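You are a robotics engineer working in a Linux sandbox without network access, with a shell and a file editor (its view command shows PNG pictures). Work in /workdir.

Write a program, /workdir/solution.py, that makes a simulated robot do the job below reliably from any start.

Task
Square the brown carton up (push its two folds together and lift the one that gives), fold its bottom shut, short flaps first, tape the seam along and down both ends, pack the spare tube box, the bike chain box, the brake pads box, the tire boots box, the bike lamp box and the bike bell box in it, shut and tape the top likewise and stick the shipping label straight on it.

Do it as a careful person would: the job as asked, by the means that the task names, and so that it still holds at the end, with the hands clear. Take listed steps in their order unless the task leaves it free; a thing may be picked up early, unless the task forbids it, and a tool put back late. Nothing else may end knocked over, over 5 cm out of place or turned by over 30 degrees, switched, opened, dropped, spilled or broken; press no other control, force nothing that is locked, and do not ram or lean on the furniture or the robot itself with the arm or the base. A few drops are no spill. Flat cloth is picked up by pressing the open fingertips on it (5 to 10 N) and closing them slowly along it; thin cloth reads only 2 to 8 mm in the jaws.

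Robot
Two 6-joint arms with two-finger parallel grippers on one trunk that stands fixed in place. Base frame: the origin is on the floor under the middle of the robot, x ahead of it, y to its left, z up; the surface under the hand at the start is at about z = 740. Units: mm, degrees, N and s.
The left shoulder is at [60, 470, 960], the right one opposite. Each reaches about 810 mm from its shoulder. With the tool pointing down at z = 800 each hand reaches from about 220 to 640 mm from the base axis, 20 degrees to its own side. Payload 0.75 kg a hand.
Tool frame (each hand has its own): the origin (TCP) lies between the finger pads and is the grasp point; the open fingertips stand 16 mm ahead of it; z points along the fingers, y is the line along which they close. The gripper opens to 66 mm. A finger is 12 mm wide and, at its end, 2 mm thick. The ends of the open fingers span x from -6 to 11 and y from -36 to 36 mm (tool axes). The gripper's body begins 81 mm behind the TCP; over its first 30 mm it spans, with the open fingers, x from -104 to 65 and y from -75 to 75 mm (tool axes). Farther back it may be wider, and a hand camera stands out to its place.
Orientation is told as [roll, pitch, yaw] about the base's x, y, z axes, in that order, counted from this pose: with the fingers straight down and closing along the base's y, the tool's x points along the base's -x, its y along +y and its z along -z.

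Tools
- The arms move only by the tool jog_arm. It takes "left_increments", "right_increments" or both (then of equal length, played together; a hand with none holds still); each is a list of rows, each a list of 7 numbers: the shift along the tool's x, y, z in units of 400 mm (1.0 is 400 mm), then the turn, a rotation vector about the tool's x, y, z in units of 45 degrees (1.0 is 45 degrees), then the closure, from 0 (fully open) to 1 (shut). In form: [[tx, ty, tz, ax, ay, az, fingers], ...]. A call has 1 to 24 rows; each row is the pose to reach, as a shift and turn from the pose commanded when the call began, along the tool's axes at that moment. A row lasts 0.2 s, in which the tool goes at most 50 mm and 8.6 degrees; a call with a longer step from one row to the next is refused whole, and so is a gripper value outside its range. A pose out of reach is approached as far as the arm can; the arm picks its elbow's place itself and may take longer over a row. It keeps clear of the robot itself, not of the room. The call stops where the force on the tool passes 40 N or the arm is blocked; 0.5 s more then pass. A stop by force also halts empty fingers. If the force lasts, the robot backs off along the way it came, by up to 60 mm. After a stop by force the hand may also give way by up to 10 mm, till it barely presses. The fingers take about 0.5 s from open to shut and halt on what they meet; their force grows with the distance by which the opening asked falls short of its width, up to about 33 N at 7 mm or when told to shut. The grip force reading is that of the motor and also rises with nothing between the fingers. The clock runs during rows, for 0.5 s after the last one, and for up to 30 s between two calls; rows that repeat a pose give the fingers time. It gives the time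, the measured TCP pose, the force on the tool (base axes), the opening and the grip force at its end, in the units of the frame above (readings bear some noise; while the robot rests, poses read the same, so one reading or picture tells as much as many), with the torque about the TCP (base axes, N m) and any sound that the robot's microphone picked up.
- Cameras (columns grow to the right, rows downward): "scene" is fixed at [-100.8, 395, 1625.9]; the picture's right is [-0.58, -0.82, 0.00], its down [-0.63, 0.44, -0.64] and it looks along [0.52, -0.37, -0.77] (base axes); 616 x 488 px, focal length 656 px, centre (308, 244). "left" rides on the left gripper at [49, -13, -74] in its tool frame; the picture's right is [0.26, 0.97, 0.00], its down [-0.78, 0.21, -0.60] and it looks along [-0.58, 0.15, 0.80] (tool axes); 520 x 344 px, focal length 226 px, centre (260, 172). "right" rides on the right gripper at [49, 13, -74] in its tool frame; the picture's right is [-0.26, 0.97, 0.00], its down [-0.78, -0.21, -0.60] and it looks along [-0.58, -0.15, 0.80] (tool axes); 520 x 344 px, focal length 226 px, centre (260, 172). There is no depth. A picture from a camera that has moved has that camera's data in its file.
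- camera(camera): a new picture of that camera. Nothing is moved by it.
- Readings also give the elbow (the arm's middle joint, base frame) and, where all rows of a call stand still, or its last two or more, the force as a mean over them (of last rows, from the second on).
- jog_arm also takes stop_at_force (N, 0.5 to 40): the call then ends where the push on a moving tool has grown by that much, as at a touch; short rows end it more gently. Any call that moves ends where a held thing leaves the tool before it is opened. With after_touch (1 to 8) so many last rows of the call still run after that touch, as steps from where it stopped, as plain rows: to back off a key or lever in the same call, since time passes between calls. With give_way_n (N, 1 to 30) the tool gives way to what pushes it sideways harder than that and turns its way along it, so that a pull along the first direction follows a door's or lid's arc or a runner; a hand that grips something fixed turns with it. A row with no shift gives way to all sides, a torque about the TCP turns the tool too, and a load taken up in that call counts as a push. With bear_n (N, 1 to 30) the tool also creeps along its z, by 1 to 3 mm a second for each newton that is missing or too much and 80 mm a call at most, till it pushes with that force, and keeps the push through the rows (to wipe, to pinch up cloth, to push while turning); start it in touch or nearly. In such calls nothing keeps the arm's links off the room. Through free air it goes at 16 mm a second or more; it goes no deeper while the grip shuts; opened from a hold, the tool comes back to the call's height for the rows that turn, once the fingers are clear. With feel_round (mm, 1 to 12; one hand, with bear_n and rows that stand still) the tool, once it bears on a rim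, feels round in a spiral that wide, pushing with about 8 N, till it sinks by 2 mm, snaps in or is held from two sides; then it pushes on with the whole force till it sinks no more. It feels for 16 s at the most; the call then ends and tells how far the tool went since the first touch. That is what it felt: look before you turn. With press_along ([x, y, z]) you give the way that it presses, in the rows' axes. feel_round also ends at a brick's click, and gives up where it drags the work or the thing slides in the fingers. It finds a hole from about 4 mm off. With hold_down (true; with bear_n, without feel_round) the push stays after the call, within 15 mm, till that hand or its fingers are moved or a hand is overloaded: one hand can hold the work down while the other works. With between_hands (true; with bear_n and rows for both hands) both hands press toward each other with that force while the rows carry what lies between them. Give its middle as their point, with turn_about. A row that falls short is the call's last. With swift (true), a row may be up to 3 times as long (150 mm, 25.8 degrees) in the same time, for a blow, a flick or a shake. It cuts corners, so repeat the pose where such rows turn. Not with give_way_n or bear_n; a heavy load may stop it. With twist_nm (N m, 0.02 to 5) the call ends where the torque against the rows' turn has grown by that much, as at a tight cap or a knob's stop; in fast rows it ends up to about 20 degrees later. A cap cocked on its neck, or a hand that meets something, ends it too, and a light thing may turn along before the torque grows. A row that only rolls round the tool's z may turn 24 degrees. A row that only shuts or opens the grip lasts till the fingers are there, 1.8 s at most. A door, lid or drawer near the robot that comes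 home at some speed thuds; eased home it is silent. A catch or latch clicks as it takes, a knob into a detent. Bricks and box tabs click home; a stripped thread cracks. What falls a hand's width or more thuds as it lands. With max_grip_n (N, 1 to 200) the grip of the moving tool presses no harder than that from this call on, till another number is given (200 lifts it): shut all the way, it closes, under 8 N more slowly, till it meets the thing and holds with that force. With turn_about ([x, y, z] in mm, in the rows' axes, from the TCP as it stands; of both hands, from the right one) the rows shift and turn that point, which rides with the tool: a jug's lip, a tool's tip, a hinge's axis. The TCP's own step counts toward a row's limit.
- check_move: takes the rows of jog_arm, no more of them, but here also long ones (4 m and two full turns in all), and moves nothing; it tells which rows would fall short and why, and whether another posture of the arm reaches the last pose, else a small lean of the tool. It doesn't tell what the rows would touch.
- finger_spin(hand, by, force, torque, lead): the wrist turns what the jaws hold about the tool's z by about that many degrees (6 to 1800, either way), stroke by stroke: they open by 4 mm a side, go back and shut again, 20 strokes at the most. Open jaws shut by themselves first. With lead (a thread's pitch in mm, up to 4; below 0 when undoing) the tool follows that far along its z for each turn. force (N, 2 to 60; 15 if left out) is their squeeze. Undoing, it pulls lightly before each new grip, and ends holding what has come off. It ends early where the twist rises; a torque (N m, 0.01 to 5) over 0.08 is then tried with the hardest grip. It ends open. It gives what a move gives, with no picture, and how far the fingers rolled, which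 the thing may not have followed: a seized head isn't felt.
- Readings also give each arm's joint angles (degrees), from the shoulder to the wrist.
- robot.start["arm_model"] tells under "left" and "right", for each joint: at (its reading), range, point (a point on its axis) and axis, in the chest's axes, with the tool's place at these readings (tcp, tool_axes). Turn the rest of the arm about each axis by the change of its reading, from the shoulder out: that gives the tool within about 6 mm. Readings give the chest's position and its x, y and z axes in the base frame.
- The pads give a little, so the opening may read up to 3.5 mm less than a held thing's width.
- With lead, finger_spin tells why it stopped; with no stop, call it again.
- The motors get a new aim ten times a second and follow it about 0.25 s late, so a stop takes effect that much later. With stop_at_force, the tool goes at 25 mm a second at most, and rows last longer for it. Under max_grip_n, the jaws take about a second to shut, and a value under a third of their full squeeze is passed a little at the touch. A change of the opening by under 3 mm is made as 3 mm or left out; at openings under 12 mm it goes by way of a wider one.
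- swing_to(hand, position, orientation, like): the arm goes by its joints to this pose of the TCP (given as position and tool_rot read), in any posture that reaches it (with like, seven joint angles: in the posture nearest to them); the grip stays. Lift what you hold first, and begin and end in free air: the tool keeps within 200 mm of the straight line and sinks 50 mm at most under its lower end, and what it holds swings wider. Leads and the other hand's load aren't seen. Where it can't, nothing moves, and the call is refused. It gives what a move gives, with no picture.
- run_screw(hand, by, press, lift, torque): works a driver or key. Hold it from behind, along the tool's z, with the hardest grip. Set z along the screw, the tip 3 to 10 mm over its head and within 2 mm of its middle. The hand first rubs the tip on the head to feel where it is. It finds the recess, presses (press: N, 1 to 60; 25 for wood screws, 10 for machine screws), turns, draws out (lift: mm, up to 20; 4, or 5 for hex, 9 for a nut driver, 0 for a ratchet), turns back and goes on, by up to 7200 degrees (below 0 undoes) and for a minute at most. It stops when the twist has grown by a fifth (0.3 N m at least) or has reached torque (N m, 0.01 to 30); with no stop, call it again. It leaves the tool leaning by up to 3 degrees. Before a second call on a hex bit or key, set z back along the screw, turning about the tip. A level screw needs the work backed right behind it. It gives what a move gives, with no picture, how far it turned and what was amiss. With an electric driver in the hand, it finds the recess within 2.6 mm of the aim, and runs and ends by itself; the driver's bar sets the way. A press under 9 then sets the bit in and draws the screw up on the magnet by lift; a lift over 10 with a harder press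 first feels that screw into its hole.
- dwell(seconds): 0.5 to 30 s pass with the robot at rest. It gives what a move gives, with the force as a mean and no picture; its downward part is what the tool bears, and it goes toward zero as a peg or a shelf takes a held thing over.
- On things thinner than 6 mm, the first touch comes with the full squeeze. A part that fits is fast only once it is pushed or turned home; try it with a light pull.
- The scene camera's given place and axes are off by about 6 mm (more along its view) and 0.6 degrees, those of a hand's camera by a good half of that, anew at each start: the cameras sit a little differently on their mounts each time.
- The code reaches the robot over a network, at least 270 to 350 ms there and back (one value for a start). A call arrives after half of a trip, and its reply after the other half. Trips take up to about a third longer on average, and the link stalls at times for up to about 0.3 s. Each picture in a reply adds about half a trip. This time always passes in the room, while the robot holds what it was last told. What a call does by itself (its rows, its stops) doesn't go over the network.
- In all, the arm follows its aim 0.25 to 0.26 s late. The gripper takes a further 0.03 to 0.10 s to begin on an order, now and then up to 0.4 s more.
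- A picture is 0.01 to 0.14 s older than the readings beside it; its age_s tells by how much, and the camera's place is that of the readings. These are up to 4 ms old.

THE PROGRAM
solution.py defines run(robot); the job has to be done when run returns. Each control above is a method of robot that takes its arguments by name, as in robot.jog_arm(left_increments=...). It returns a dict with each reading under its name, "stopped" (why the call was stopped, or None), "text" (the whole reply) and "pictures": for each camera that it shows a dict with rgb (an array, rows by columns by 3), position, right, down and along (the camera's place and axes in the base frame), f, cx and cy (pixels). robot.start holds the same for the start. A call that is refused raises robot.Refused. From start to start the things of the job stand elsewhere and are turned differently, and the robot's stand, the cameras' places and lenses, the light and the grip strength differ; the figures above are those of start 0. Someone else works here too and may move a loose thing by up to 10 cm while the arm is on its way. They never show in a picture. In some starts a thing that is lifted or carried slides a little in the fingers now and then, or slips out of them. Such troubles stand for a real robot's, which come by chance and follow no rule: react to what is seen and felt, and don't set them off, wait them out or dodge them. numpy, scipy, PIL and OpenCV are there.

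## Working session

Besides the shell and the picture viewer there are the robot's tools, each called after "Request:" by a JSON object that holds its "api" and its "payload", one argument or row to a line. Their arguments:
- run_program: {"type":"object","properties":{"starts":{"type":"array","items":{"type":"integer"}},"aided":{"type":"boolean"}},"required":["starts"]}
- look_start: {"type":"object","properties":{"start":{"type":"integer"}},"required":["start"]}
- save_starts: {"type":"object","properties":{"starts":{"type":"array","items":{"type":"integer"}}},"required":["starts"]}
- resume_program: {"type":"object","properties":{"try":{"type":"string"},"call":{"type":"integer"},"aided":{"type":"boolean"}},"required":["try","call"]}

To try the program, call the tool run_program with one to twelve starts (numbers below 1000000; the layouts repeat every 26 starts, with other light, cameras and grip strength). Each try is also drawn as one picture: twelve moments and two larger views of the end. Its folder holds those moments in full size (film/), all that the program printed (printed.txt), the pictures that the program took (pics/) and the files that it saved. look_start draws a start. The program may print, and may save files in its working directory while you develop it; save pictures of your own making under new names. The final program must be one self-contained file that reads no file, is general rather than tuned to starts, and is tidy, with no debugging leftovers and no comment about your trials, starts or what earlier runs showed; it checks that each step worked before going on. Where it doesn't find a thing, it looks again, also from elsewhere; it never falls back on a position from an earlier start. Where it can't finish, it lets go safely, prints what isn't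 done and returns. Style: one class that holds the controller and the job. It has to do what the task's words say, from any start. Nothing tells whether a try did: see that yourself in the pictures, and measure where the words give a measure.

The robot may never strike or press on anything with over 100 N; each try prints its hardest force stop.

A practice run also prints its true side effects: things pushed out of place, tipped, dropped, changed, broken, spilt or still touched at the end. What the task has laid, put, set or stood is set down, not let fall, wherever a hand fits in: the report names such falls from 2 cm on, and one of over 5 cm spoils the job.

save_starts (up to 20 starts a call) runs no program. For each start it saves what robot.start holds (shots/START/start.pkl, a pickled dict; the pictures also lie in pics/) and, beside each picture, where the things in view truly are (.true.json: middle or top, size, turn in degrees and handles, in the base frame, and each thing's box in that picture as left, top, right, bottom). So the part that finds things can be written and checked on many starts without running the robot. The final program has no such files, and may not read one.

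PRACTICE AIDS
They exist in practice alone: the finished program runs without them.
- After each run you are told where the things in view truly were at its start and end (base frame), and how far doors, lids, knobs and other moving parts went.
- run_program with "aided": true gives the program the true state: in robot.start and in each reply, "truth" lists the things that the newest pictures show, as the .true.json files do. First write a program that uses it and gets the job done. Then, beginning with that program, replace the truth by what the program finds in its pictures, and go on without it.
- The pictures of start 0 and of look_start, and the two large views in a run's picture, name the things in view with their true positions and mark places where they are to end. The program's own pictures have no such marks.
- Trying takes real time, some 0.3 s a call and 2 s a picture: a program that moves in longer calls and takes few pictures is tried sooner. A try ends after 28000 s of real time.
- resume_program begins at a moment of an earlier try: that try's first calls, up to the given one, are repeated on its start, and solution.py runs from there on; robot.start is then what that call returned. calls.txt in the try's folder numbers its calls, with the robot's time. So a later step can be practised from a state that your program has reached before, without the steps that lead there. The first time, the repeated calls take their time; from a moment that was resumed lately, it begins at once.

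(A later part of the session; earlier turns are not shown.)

```bash
cd /workdir && ls && wc -l src/*.py && cat cfg.json
```

```text
__pycache__
body.pkl
build.sh
cal.pkl
calfit.py
calfit2.py
cfg.json
ctl.py
dev.py
dev.sh
devjob.py
devjob_old.py
e_cal.py
e_flap.py
e_gun.py
e_hold.py
e_long.py
e_sag.py
e_shape.py
e_sq.py
e_sq2.py
e_sq3.py
e_sq4.py
e_tape.py
e_tape2.py
e_turn.py
e_yaw.py
ed.py
faces.py
final.sh
geo.py
job.py
jumps.py
kin.py
lag.py
last.sh
lay
mock.py
mock2.py
mont.py
o1.txt
o2.txt
ortho.py
pics
rep.py
runs
s_gun.py
s_mock.py
s_tape.py
s_views.py
s_views2.py
s_views3.py
sagfit.py
sh.py
shots
snd.py
solution.py
src
src_073
src_074
src_077
src_078
start0
stiff.py
sum.sh
t1.py
t10.py
t11.py
t12.py
t13.py
t14.py
t15.py
t16.py
t17.py
t18.py
t19.py
t2.py
t20.py
t21.py
t22.py
t23.py
t24.py
t25.py
t26.py
t27.py
t28.py
t29.py
t3.py
t30.py
t31.py
t4.py
t40.py
t41.py
t42.py
t5.py
t6.py
t7.py
t8.py
t9.py
tp.sh
up.py
v
x.py
x_keep.py
x_label.py
x_top.py
   410 src/p0_head.py
   204 src/p0b_pic.py
   279 src/p1_ctl.py
   343 src/p2_see.py
   837 src/p3_job.py
  2073 total
{"far":1}
```

```bash
cd /workdir && sed -n 1,420p src/p3_job.py
```

```text
    # ----------------------------------------------------------------------------------------- handling the carton

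    def set_carton(self, carton, flaps=None):
        """Notes the carton's pose and the angles of its upper flaps."""
        self.carton, self.flaps = carton, self.flaps if flaps is None else np.array(flaps, float)
        flaps = [flap_block(carton, out, angle) for out, angle in zip(SIDES, self.flaps)]
        load = [block(self.inside() @ T, [0, 0, 0], BOXES[name]) for name, T in self.packed.items()]
        self.things.update(zip(CARTON, (wall_blocks(carton, self.depth), flaps[:2], flaps[2:], load)))

    def set_flaps(self, axis, angle):
        self.set_carton(self.carton, np.where(np.dot(SIDES, axis), angle, self.flaps))

    def pair(self, axis):
        """The angles of the two upper flaps that face along this axis."""
        return self.flaps[np.dot(SIDES, axis) != 0]

    def inside(self):
        """The carton's frame that the boxes' places are given in."""
        return facing(self.carton, X - Y)

    def sides(self, axis):
        """Which of the carton's two sides along this axis each hand takes."""
        left = axis if (self.carton[:3, :3] @ axis)[1] > 0 else -axis
        return {'left': left, 'right': -left}

    def approach(self, planner, closure):
        """Brings both hands up to the carton by planner()'s plans; anew, if it has been moved meanwhile."""
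        certain = False
        for _ in range(5):
            plans, was = planner(), self.flat if self.carton is None else self.carton
            self.set_grip(closure)
            self.both(plans)
            if certain or self.carton_stays():
                return plans
            certain = alike(was, self.find_carton(), 6, 3)
        raise RuntimeError('the carton does not stay in its place')

    def plan_carry(self, frames, axis, depth, along=0):
        """To take the carton through these frames by two opposite walls, that deep under the rim."""
        plans, carton = {}, [b for name in CARTON for b in self.things[name]]
        for hand, out in self.sides(axis).items():
            ways, aside = {}, along * (out @ axis)
            for swing, flip in itertools.product(range(-180, 180, 15), (1, -1)):
                stops = [(frames[0], 30), *((frame, 0) for frame in frames), (frames[-1], 30)]
                grip = on_wall(frames[0], out, depth, swing, flip, 0, aside, self.skew)
                if grip[2, 2] < 0.1 and distance(place(grip, hand_shape(hand, 0, 25)), carton) > 1:
                    ways[swing, flip] = [on_wall(T, out, depth, swing, flip, off, aside, self.skew) for T, off in stops]
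            plans[hand] = self.plan(hand, ways, self.world(*CARTON))
            plans[hand].frames, plans[hand].out = frames, out
        return plans

    def carry(self, planner, force):
        """Squeezes the carton between the fingertips and takes it through the frames that planner() has chosen."""
        plans = self.approach(planner, 1)
        first, *_, last = plans['left'].frames

        def squeeze(part, frame, newtons, **pace):
            outward = {hand: frame[:3, :3] @ plan.out for hand, plan in plans.items()}
            self.go({hand: plan.path[part] for hand, plan in plans.items()}, rate=4,
                    push={hand: -newtons * outward[hand] for hand in HANDS}, **pace)
            if sum(self.lag(hand) @ outward[hand] for hand in HANDS) > 20:
                raise RuntimeError('the carton is not between the hands')

        squeeze(1, first, 0, speed=6)
        squeeze(1, first, force, rows=3)
        self.doubt = last
        squeeze(slice(2, -2), last, force, speed=12)
        squeeze(-2, last, force, speed=10, hold=2)
        self.set_carton(last)
        self.doubt = first
        squeeze(-2, last, 0, rows=3)
        squeeze(-1, last, 0, speed=10)
        if self.find_carton()[:3, 2] @ last[:3, 2] < 0.5:
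            raise RuntimeError('the carton has not turned with the hands')

    def plan_slide(self, goal):
        """The longest part of the way to the goal that one easy grip can do."""
        goal = facing(goal, self.carton[:3, 0])
        options = []
        for part, along in itertools.product((1, 0.7, 0.45), (0, 30, -30, 55, -55)):
            frames = [blend(self.carton, goal, u) for u in np.linspace(0, part, 6)]
            for axis in (X, Y):
                if abs((frames[3][:3, :3] @ axis)[1]) > 0.45:
                    with contextlib.suppress(RuntimeError):
                        plans = self.plan_carry(frames, axis, 40, along)
                        options.append((min(plan.score for plan in plans.values()), plans))
                        if options[-1][0] > 6:
                            return plans
        if not options:
            raise RuntimeError('the hands find no grip to slide the carton')
        return max(options, key=lambda option: option[0])[1]

    def fitness(self, carton, planner):
        """How well the carton would stand there: clear of other things and of the edge, and with easy plans."""
        was = self.carton
        self.set_carton(carton)
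        try:
            footing = carton[0, 3] - self.edge - max(np.abs(carton[0, :2]) * [70, 85])
            hull = np.vstack([place(T, shell(*np.c_[-half, half], 25)) for name in CARTON for T, half in self.things[name]])
            score = min(footing, distance(hull, self.world(*CARTON, 'table', 'drop')))
            return min([score] + [plan.score for plan in planner().values()]) if score > 0 else score
        except RuntimeError:
            return -20
        finally:
            self.set_carton(was)

    def slide_for(self, planner, ys, yaws):
        """Slides the standing carton to a place that suits planner()'s plans; the first y and yaw are preferred."""
        goal, best = self.carton, self.fitness(self.carton, planner) + 6
        for i, j, k in sorted(np.ndindex(len(ys), len(yaws), 4), key=sum):
            if best > 14:
                break
            x = max(400, self.edge + max(np.abs(cos_sin(yaws[j])) * [100, 118])) + (0, -12, -24, 20)[k]
            spot = pose([x, ys[i], self.carton[2, 3]], rz(yaws[j]))
            goal, best = max((goal, best), (spot, self.fitness(spot, planner)), key=lambda option: option[1])
        for _ in range(7):
            if alike(self.carton, goal, 5, 2) or self.fitness(self.carton, planner) > min(8, best - 3):
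                return
            self.carry(lambda: self.plan_slide(goal), 8 if self.packed else 4)
        raise RuntimeError('the carton does not slide to its place')

    def plan_tip(self, y, depth):
        """To lift the carton by its ends, at its centre of mass, tip it forward by a quarter turn and set it down."""
        now = self.carton
        middle = place(now, -depth * Z)
        corners = shell((-HALF_W, HALF_W), (-HALF_L, HALF_L), (-self.depth, self.rise()), 300)
        about = now[:3, :3] @ self.sides(Y)['left']
        turned = [turn(now, rot(about * angle), middle) for angle in np.linspace(0, 90, 10)]
        sunk = [TABLE - place(frame, corners)[:, 2].min() for frame in turned]
        over = np.array([self.station, y, middle[2]]) - middle
        frames = [now] + [shift(frame, over * i / 9 + Z * (max(sunk) + 12)) for i, frame in enumerate(turned)]
        frames.append(shift(turned[-1], over + Z * sunk[-1]))
        return self.plan_carry(frames, Y, depth)

    def stand_up(self):
        """Tips the lying carton so that its bottom is up."""
        if self.carton[2, 2] < 0.5:
            self.carry(lambda: self.plan_tip(-36, WALL / 2), 10)

    def turn_over(self):
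        """Tips the carton twice more, onto its taped bottom."""
        planner = functools.partial(self.plan_tip, -13, 62)
        if self.carton[2, 2] > 0.5:
            self.slide_for(planner, (-13, -35, 10), (0,))
        while self.carton[2, 2] > -0.5:
            self.carry(planner, 10)
        self.depth, self.skew = WALL + 4, -self.skew
        self.set_carton(self.carton @ pose(-WALL * Z, ry(180)), np.zeros(4))

    def plan_splay(self):
        plans = {}

        def pinch(out, angle, reach, side, flip):
            return flap_frame(self.carton, out, angle) @ pose([reach, 0, 0], rz(side) @ axes(-X, flip * Y))

        for hand, out in self.sides(X).items():
            now = self.pair(X)[int(out[0] < 0)]
            marks = [(now, 125), *((angle, 70) for angle in np.linspace(now, -80, 8)), (-48, 70), (-48, 115)]
            ways = {way: [pinch(out, *mark, *way) for mark in marks]
                    for way in itertools.product(range(-45, 46, 15), (1, -1))}
            plans[hand] = self.plan(hand, ways, self.world('long flaps'), 40)
        return plans

    def splay(self):
        """Pinches the long flaps by their edges and bends them out till they stay so, to give the hand room."""
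        plans = self.approach(self.plan_splay, 0.4)
        self.go({hand: plan.path[1] for hand, plan in plans.items()}, 8)
        self.go(grip={hand: 1 for hand in HANDS}, hold=4)
        for i in range(2, 9):
            self.go({hand: plan.path[i] for hand, plan in plans.items()}, 6, 3)
        self.wait(30)
        self.go({hand: plan.path[-2] for hand, plan in plans.items()}, 6, 3)
        self.go(grip={hand: 0.4 for hand in HANDS}, hold=3)
        self.go({hand: plan.path[-1] for hand, plan in plans.items()}, 8)
        self.set_flaps(X, SPLAYED)
        self.find_carton()
        if max(self.pair(X)) > -25:
            raise RuntimeError('the long flaps do not stay open')

    def rise(self):
        """How far the upper flaps stand over the rim."""
        return 3 if min(self.flaps) > 75 else FLAP * cos_sin(np.abs(self.flaps).min())[0]

    def plan_drag(self):
        """To drag the flat carton to where the fingers have most room beside its folds."""
        blocks = self.world('table', 'flat', 'drop', 'back', 'wall')
        fingers = np.vstack([place(T, hand_shape(hand, 0, 0)) for _, *shape in ((0, 2, 0, 0, (29, 26), 8), *SQUARING[1:8:2])
                             for hand, T in on_folds(np.eye(4), *shape).items()])
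        fingers, sheet = fingers[fingers[:, 2] < 90], shell((-131, 131), (-275, 115), (0, 12), 26)

        def room(flat):
            return min(distance(place(flat, fingers), blocks), 18)

        def merit(goal):
            way = min(distance(place(frame, sheet), blocks) for frame in between(self.flat, goal, 4))
            return room(goal) + 2 * min(way, 5) - abs(yaw_of(goal)) / 3 - norm(goal[:2, 3] - [self.station, 35]) / 20

        goal = max((pose([self.station + x, y, TABLE], rz(yaw)) for x in range(-15, 46, 15) for y in range(-20, 81, 8)
                    for yaw in range(-15, 16, 5)), key=merit)
        frames, plans = [self.flat, *between(self.flat, goal, 4)], {}
        for hand, y in (('left', 60), ('right', -110)):
            ways = {}
            for yaw, tilt, flip in itertools.product(range(-60, 61, 20), (10, 45), (1, -1)):
                on = touching(np.array([0, y, 10]), Z, chisel(rz(yaw) @ Y * -SIDE[hand], tilt, flip))
                ways[yaw, tilt, flip] = [shift(frames[0] @ on, 40 * Z), *(f @ on for f in frames), shift(goal @ on, 40 * Z)]
            plans[hand] = self.plan(hand, ways, self.world('flat'))
            plans[hand].goal = goal
            plans[hand].needed = room(self.flat) < min(5, room(goal) - 6) or not alike(self.flat, goal, 30, 12)
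        return plans

    def make_room(self):
        """Drags the flat carton under the fingertips till its folds lie free and square to the robot."""
        for _ in range(4):
            if not self.plan_drag()['left'].needed:
                return
            plans = self.approach(self.plan_drag, 1)
            self.go({hand: plan.path[1] for hand, plan in plans.items()}, 6)
            self.go(push={hand: -7 * Z for hand in HANDS}, rows=3)
            self.go({hand: plan.path[2:-1] for hand, plan in plans.items()}, 6, 2,
                    push={hand: 3 * unit(plan.path[-1][:3, 3] - plan.path[0][:3, 3]) - 7 * Z for hand, plan in plans.items()})
            self.go({hand: shift(self.aim(hand), self.lag(hand) * [1.5, 1.5, 0]) for hand in HANDS}, 3)
            self.go(push={hand: np.zeros(3) for hand in HANDS}, rows=3)
            self.go({hand: plan.path[-1] for hand, plan in plans.items()}, 10)
            self.set_flat(plans['left'].goal)
            self.find_carton()

    def push_folds(self):
        """Pushes the folds together, lifts the right one, and bends the walls past square till they stay square."""
        opened = max(2, self.opened)
        tilts = [np.interp(opened, (45, 60, 75, 85), both) for both in ((29, 29, 34, 45), (26, 33, 42, 48))]

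        def planner():
            near, last = on_folds(self.flat, opened, 0, 0, tilts, 8), on_folds(self.flat, 90, 0, 70, (47, 55))
            return {hand: self.plan(hand, {0: [shift(near[hand], 70 * Z), near[hand], last[hand]]}, [], least=-10)
                    for hand in HANDS}

        def squeeze(goal, line, force, **pace):
            self.go(goal, push={'left': -force * line, 'right': force * line}, **pace)
            if (self.lag('left') - self.lag('right')) @ line > 14:
                raise RuntimeError('a finger has slipped off its fold')

        def move(force, *shape):
            goal = on_folds(flat, *shape)
            squeeze(goal, unit(place(goal['left'], TIP) - place(goal['right'], TIP)), force, speed=8, rate=3)

        self.approach(planner, 1)
        flat, along, near = self.flat, self.flat[:3, 1], on_folds(self.flat, opened, 0, 0, tilts, 8)
        self.opened = opened
        self.go({hand: shift(near[hand], 20 * Z) for hand in HANDS}, 15)
        self.go(near, 6)
        self.go(on_folds(flat, opened, 0, 0, tilts), 3)
        if opened < 5:
            for force in (8, 13, 17):
                squeeze(on_folds(flat, 2), along, force, rows=3)
                self.go(on_folds(flat, 5), rows=3)
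            self.go(on_folds(flat, 14), 4)
        for stage in SQUARING:
            if stage[1] > opened:
                move(*stage)
        self.wait(30)
        for angle, rocked, tilt in ((125, 28, 55), (110, 13, 55), (100, 4, 51), (90, 0, 47), (75, 0, 47)):
            move(0, angle, rocked, 70, (tilt, 55))
        self.set_flat(shift(flat, -70 * along), 90)
        self.go({'left': [shift(self.aim('left'), 12 * along), shift(self.aim('left'), 30 * along + 100 * Z)],
                 'right': shift(self.aim('right'), -25 * along + 40 * Z)}, 12)

    def square_up(self):
        if self.opened < 78:
            if not self.opened:
                self.make_room()
            self.push_folds()
            self.find_carton()
        if self.opened < 78:
            raise RuntimeError('the carton does not stay square')
        del self.things['flat']
        self.skew = self.opened - 90
        self.set_carton(self.flat @ pose([-WALL / 2, -80 * cos_sin(self.opened)[0], HALF_W], axes(-X, Z)))

    def fold_marks(self, axis):
        """Stage by stage: the flap's angle, the inner finger's distance from the hinge, the hand's tilt, gap and stand-off."""
        short = axis is Y
        first, last = min(*self.pair(axis), 30), (148 if self.packed else 162) if short else 90
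        marks = [(angle, 70 + min(angle, 0) / 5, np.interp(angle, [-50, 0, 45], [82, 68, 44]), 64, off)
                 for angle, off in ((first, 45), (first, 4), *((a, 0) for a in (-30, -10, 10, 20, 32, 45) if a > first))]
        for angle in (*range(45, last - 4, 15), last):
            reach = np.interp(angle, [60, 120], [68, 38])
            marks.append((angle, reach, np.interp(angle, [45, 90, 130, 160], [43, 30, 12, -8]) if short else 45, 0, 0))
        return marks

    def plan_fold(self, axis):
        """Till the first flaps brace the walls, the fingers must not slide on them: they touch squarely, rubber first."""
        plans, limp = {}, axis is Y and not self.packed
        for hand, out in self.sides(axis).items():
            inward, ways = -self.carton[:3, :3] @ out, {}
            for side, flip in itertools.product(range(-32, 33, 8), (1, -1)):
                ways[side, flip] = []
                for angle, reach, tilt, gap, off in self.fold_marks(axis):
                    flap, R = flap_frame(self.carton, out, angle), chisel(inward, tilt, flip) @ ry(side)
                    if limp and gap:
                        flap = shift(flap, self.carton[:3, :3] @ truing(out, self.skew))
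                        R = chisel(inward, tilt + (45 - angle) / 5, flip) @ ry(min(side, -4))
                    T = touching(place(flap, [reach, 0, 1.5]), flap[:3, 2], R, off)
                    ways[side, flip].append(T @ pose([0, -flip * gap / 2, 0]))
            plans[hand] = self.plan(hand, ways, self.world('walls', 'load', 'short flaps', *(['long flaps'] if out[0] else [])))
        return plans

    def fold(self, axis):
        """Folds a pair of flaps in and holds them; the short ones go far in, so that they stay under the long ones.

        While the creases are stiff the hands are open: their lower fingers keep the carton between them.
        """
        short, planner = axis is Y, functools.partial(self.plan_fold, axis)

        def bear(i, more=0):
            angle, reach, *_ = marks[i]
            force = more + (1000 if short else 1550) * np.interp(angle, [-30, 10, 30, 60], [0.1, 0.25, 0.25, 0.2]) / reach
            inward = {hand: -flap_frame(self.carton, out, angle)[:3, 2] for hand, out in self.sides(axis).items()}
            self.go({hand: plan.path[i] for hand, plan in plans.items()}, 6, push={hand: force * inward[hand] for hand in HANDS})
            return max(self.lag(hand) @ inward[hand] for hand in HANDS) < 10

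        if self.packed:
            self.slide_for(planner, (0, -25, 25), (-40, -25, 0) if short else (-52, -58, -48))
        else:
            self.slide_for(planner, *(((-25, 0, -50), (0, -15, 15)) if short else ((-105, -80, -50, -20), (50, 56, 62, 45))))
        plans, marks = self.approach(planner, 0), self.fold_marks(axis)
        self.go({hand: plan.path[1] for hand, plan in plans.items()}, 10)
        for i in range(2, len(marks)):
            if marks[i][3] < marks[i - 1][3]:
                if not any(bear(i - 1, more) for more in (0, 2, 4, 6)):
                    raise RuntimeError('a flap does not give')
                self.go(grip={hand: 1 for hand in HANDS})
            bear(i)
        self.wait(30)
        self.set_flaps(axis, TUCKED if short else FOLDED)
        self.go({hand: [T for T, mark in zip(plan.path, marks) if not mark[3]][-2::-1] for hand, plan in plans.items()}, 8,
                push={hand: np.zeros(3) for hand in HANDS})
        self.go({hand: self.aim(hand) @ pose([0, 0, -70]) for hand in HANDS}, 15)
        self.find_carton()
        if min(self.pair(axis)) < (78 if short else 38):
            raise RuntimeError('a flap does not stay folded')

    def shut(self):
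        """Folds the short flaps in, then the long ones over them."""
        self.find_carton()
        if min(self.pair(Y)) < 78:
            if max(self.pair(X)) > 14:
                self.slide_for(self.plan_splay, (0, 25, -25), (-50, 50))
                self.splay()
            self.fold(Y)
        self.fold(X)

    # ------------------------------------------------------------------------------------------------- packing

    def set_box(self, name, box):
        self.boxes[name], self.things[name] = box, [block(box, [0, 0, 0], BOXES[name])]

    def plan_box(self, name, goal, over):
        """The grip that suits both the box where it lies and its goal: the plans for taking it and setting it down.

        A box that is hard to reach is taken askew; it turns into line as the fingers shut.
        """
        length, width, _ = BOXES[name]
        blocks, options = self.world(name, 'table', 'drop'), []
        for skews, lean, along in itertools.product(([0], [-12, 12]), (0, 8, 14, 20, 26, 35, 45), (0, 0.1, 0.2, -0.2)):
            if any(skews) and max([0] + [option[0] for option in options]) > 4:
                break
            grip = box_grip(name, lean, along * length)
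            grips = {(end, skew): moved(self.boxes[name], [0, 0, end]) @ turn(grip, rz(skew), grip[:3, 3])
                     for end in (0, 180) for skew in skews}
            with contextlib.suppress(RuntimeError):
                take = self.plan('left', {key: [shift(T, 90 * Z + 25 * T[:3, 0]), T] for key, T in grips.items()}, blocks, 66, 12)
                put = self.plan('left', {0: [shift(goal @ grip, over * Z), goal @ grip]}, blocks, width + 8, 12)
                options.append((min(put.score, take.score) - abs(along) * length / 4 - max(skews) / 4, take, put))
        if not options:
            raise RuntimeError(f'there is no way to move the {name}')
        return max(options, key=lambda option: option[0])

    def hover(self, name, goal, over):
        """Brings the open hand close over the box, looking at it on the way. Gives the plans for moving it."""
        see = functools.partial(self.see_box, name)
        for _ in range(4):
            was, (_, take, put) = self.boxes[name], self.plan_box(name, goal, over)
            self.set_grip(0, 'left')
            self.travel('left', take.q)
            self.find(name, see, 'left', [self.shoot('left')])
            if alike(was, self.boxes[name], 8, 5):
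                take.path = [self.boxes[name] @ inv(was) @ T for T in take.path]
                self.travel('left', take.q)
                self.go({'left': shift(take.path[1], 35 * Z)}, 20)
                if self.box_stays(name):
                    return take, put
                self.go({'left': take.path[0]}, 20)
        raise RuntimeError(f'the {name} does not stay in its place')

    def move_box(self, name, goal, over):
        """Takes a box and sets it down at the goal, from that far above; in trouble, it puts the box back."""
        arm, width, (take, put) = self.arms['left'], BOXES[name][1], self.hover(name, goal, over)

        def check():
            if abs(self.gap('left') + 1 - width) > 5:
                raise RuntimeError(f'the {name} is not in the fingers')

        def set_down(plan):
            if self.gap('left') > 10:
                self.go({'left': shift(plan.path[1], 25 * Z)}, 12)
                self.go({'left': plan.path[1]}, 4, hold=1)
            arm.cargo = arm.load = None
            self.go(grip={'left': 1 - (width + 8) / 66}, hold=4, max_grip_n=200)
            self.go({'left': shift(self.aim('left'), 30 * Z)}, 6)

        self.go({'left': take.path[1]}, 6, hold=1)
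        self.go(grip={'left': 1}, hold=7, max_grip_n=12)
        held = inv(self.where('left')) @ self.boxes[name]
        try:
            check()
            arm.cargo, arm.load = place(held, shell(*np.outer(BOXES[name], [-0.5, 0.5]), 20)), (0.12, held[:3, 3])
            del self.things[name]
            self.go({'left': shift(take.path[1], 90 * Z)}, 12)
            check()
            self.travel('left', put.q)
```

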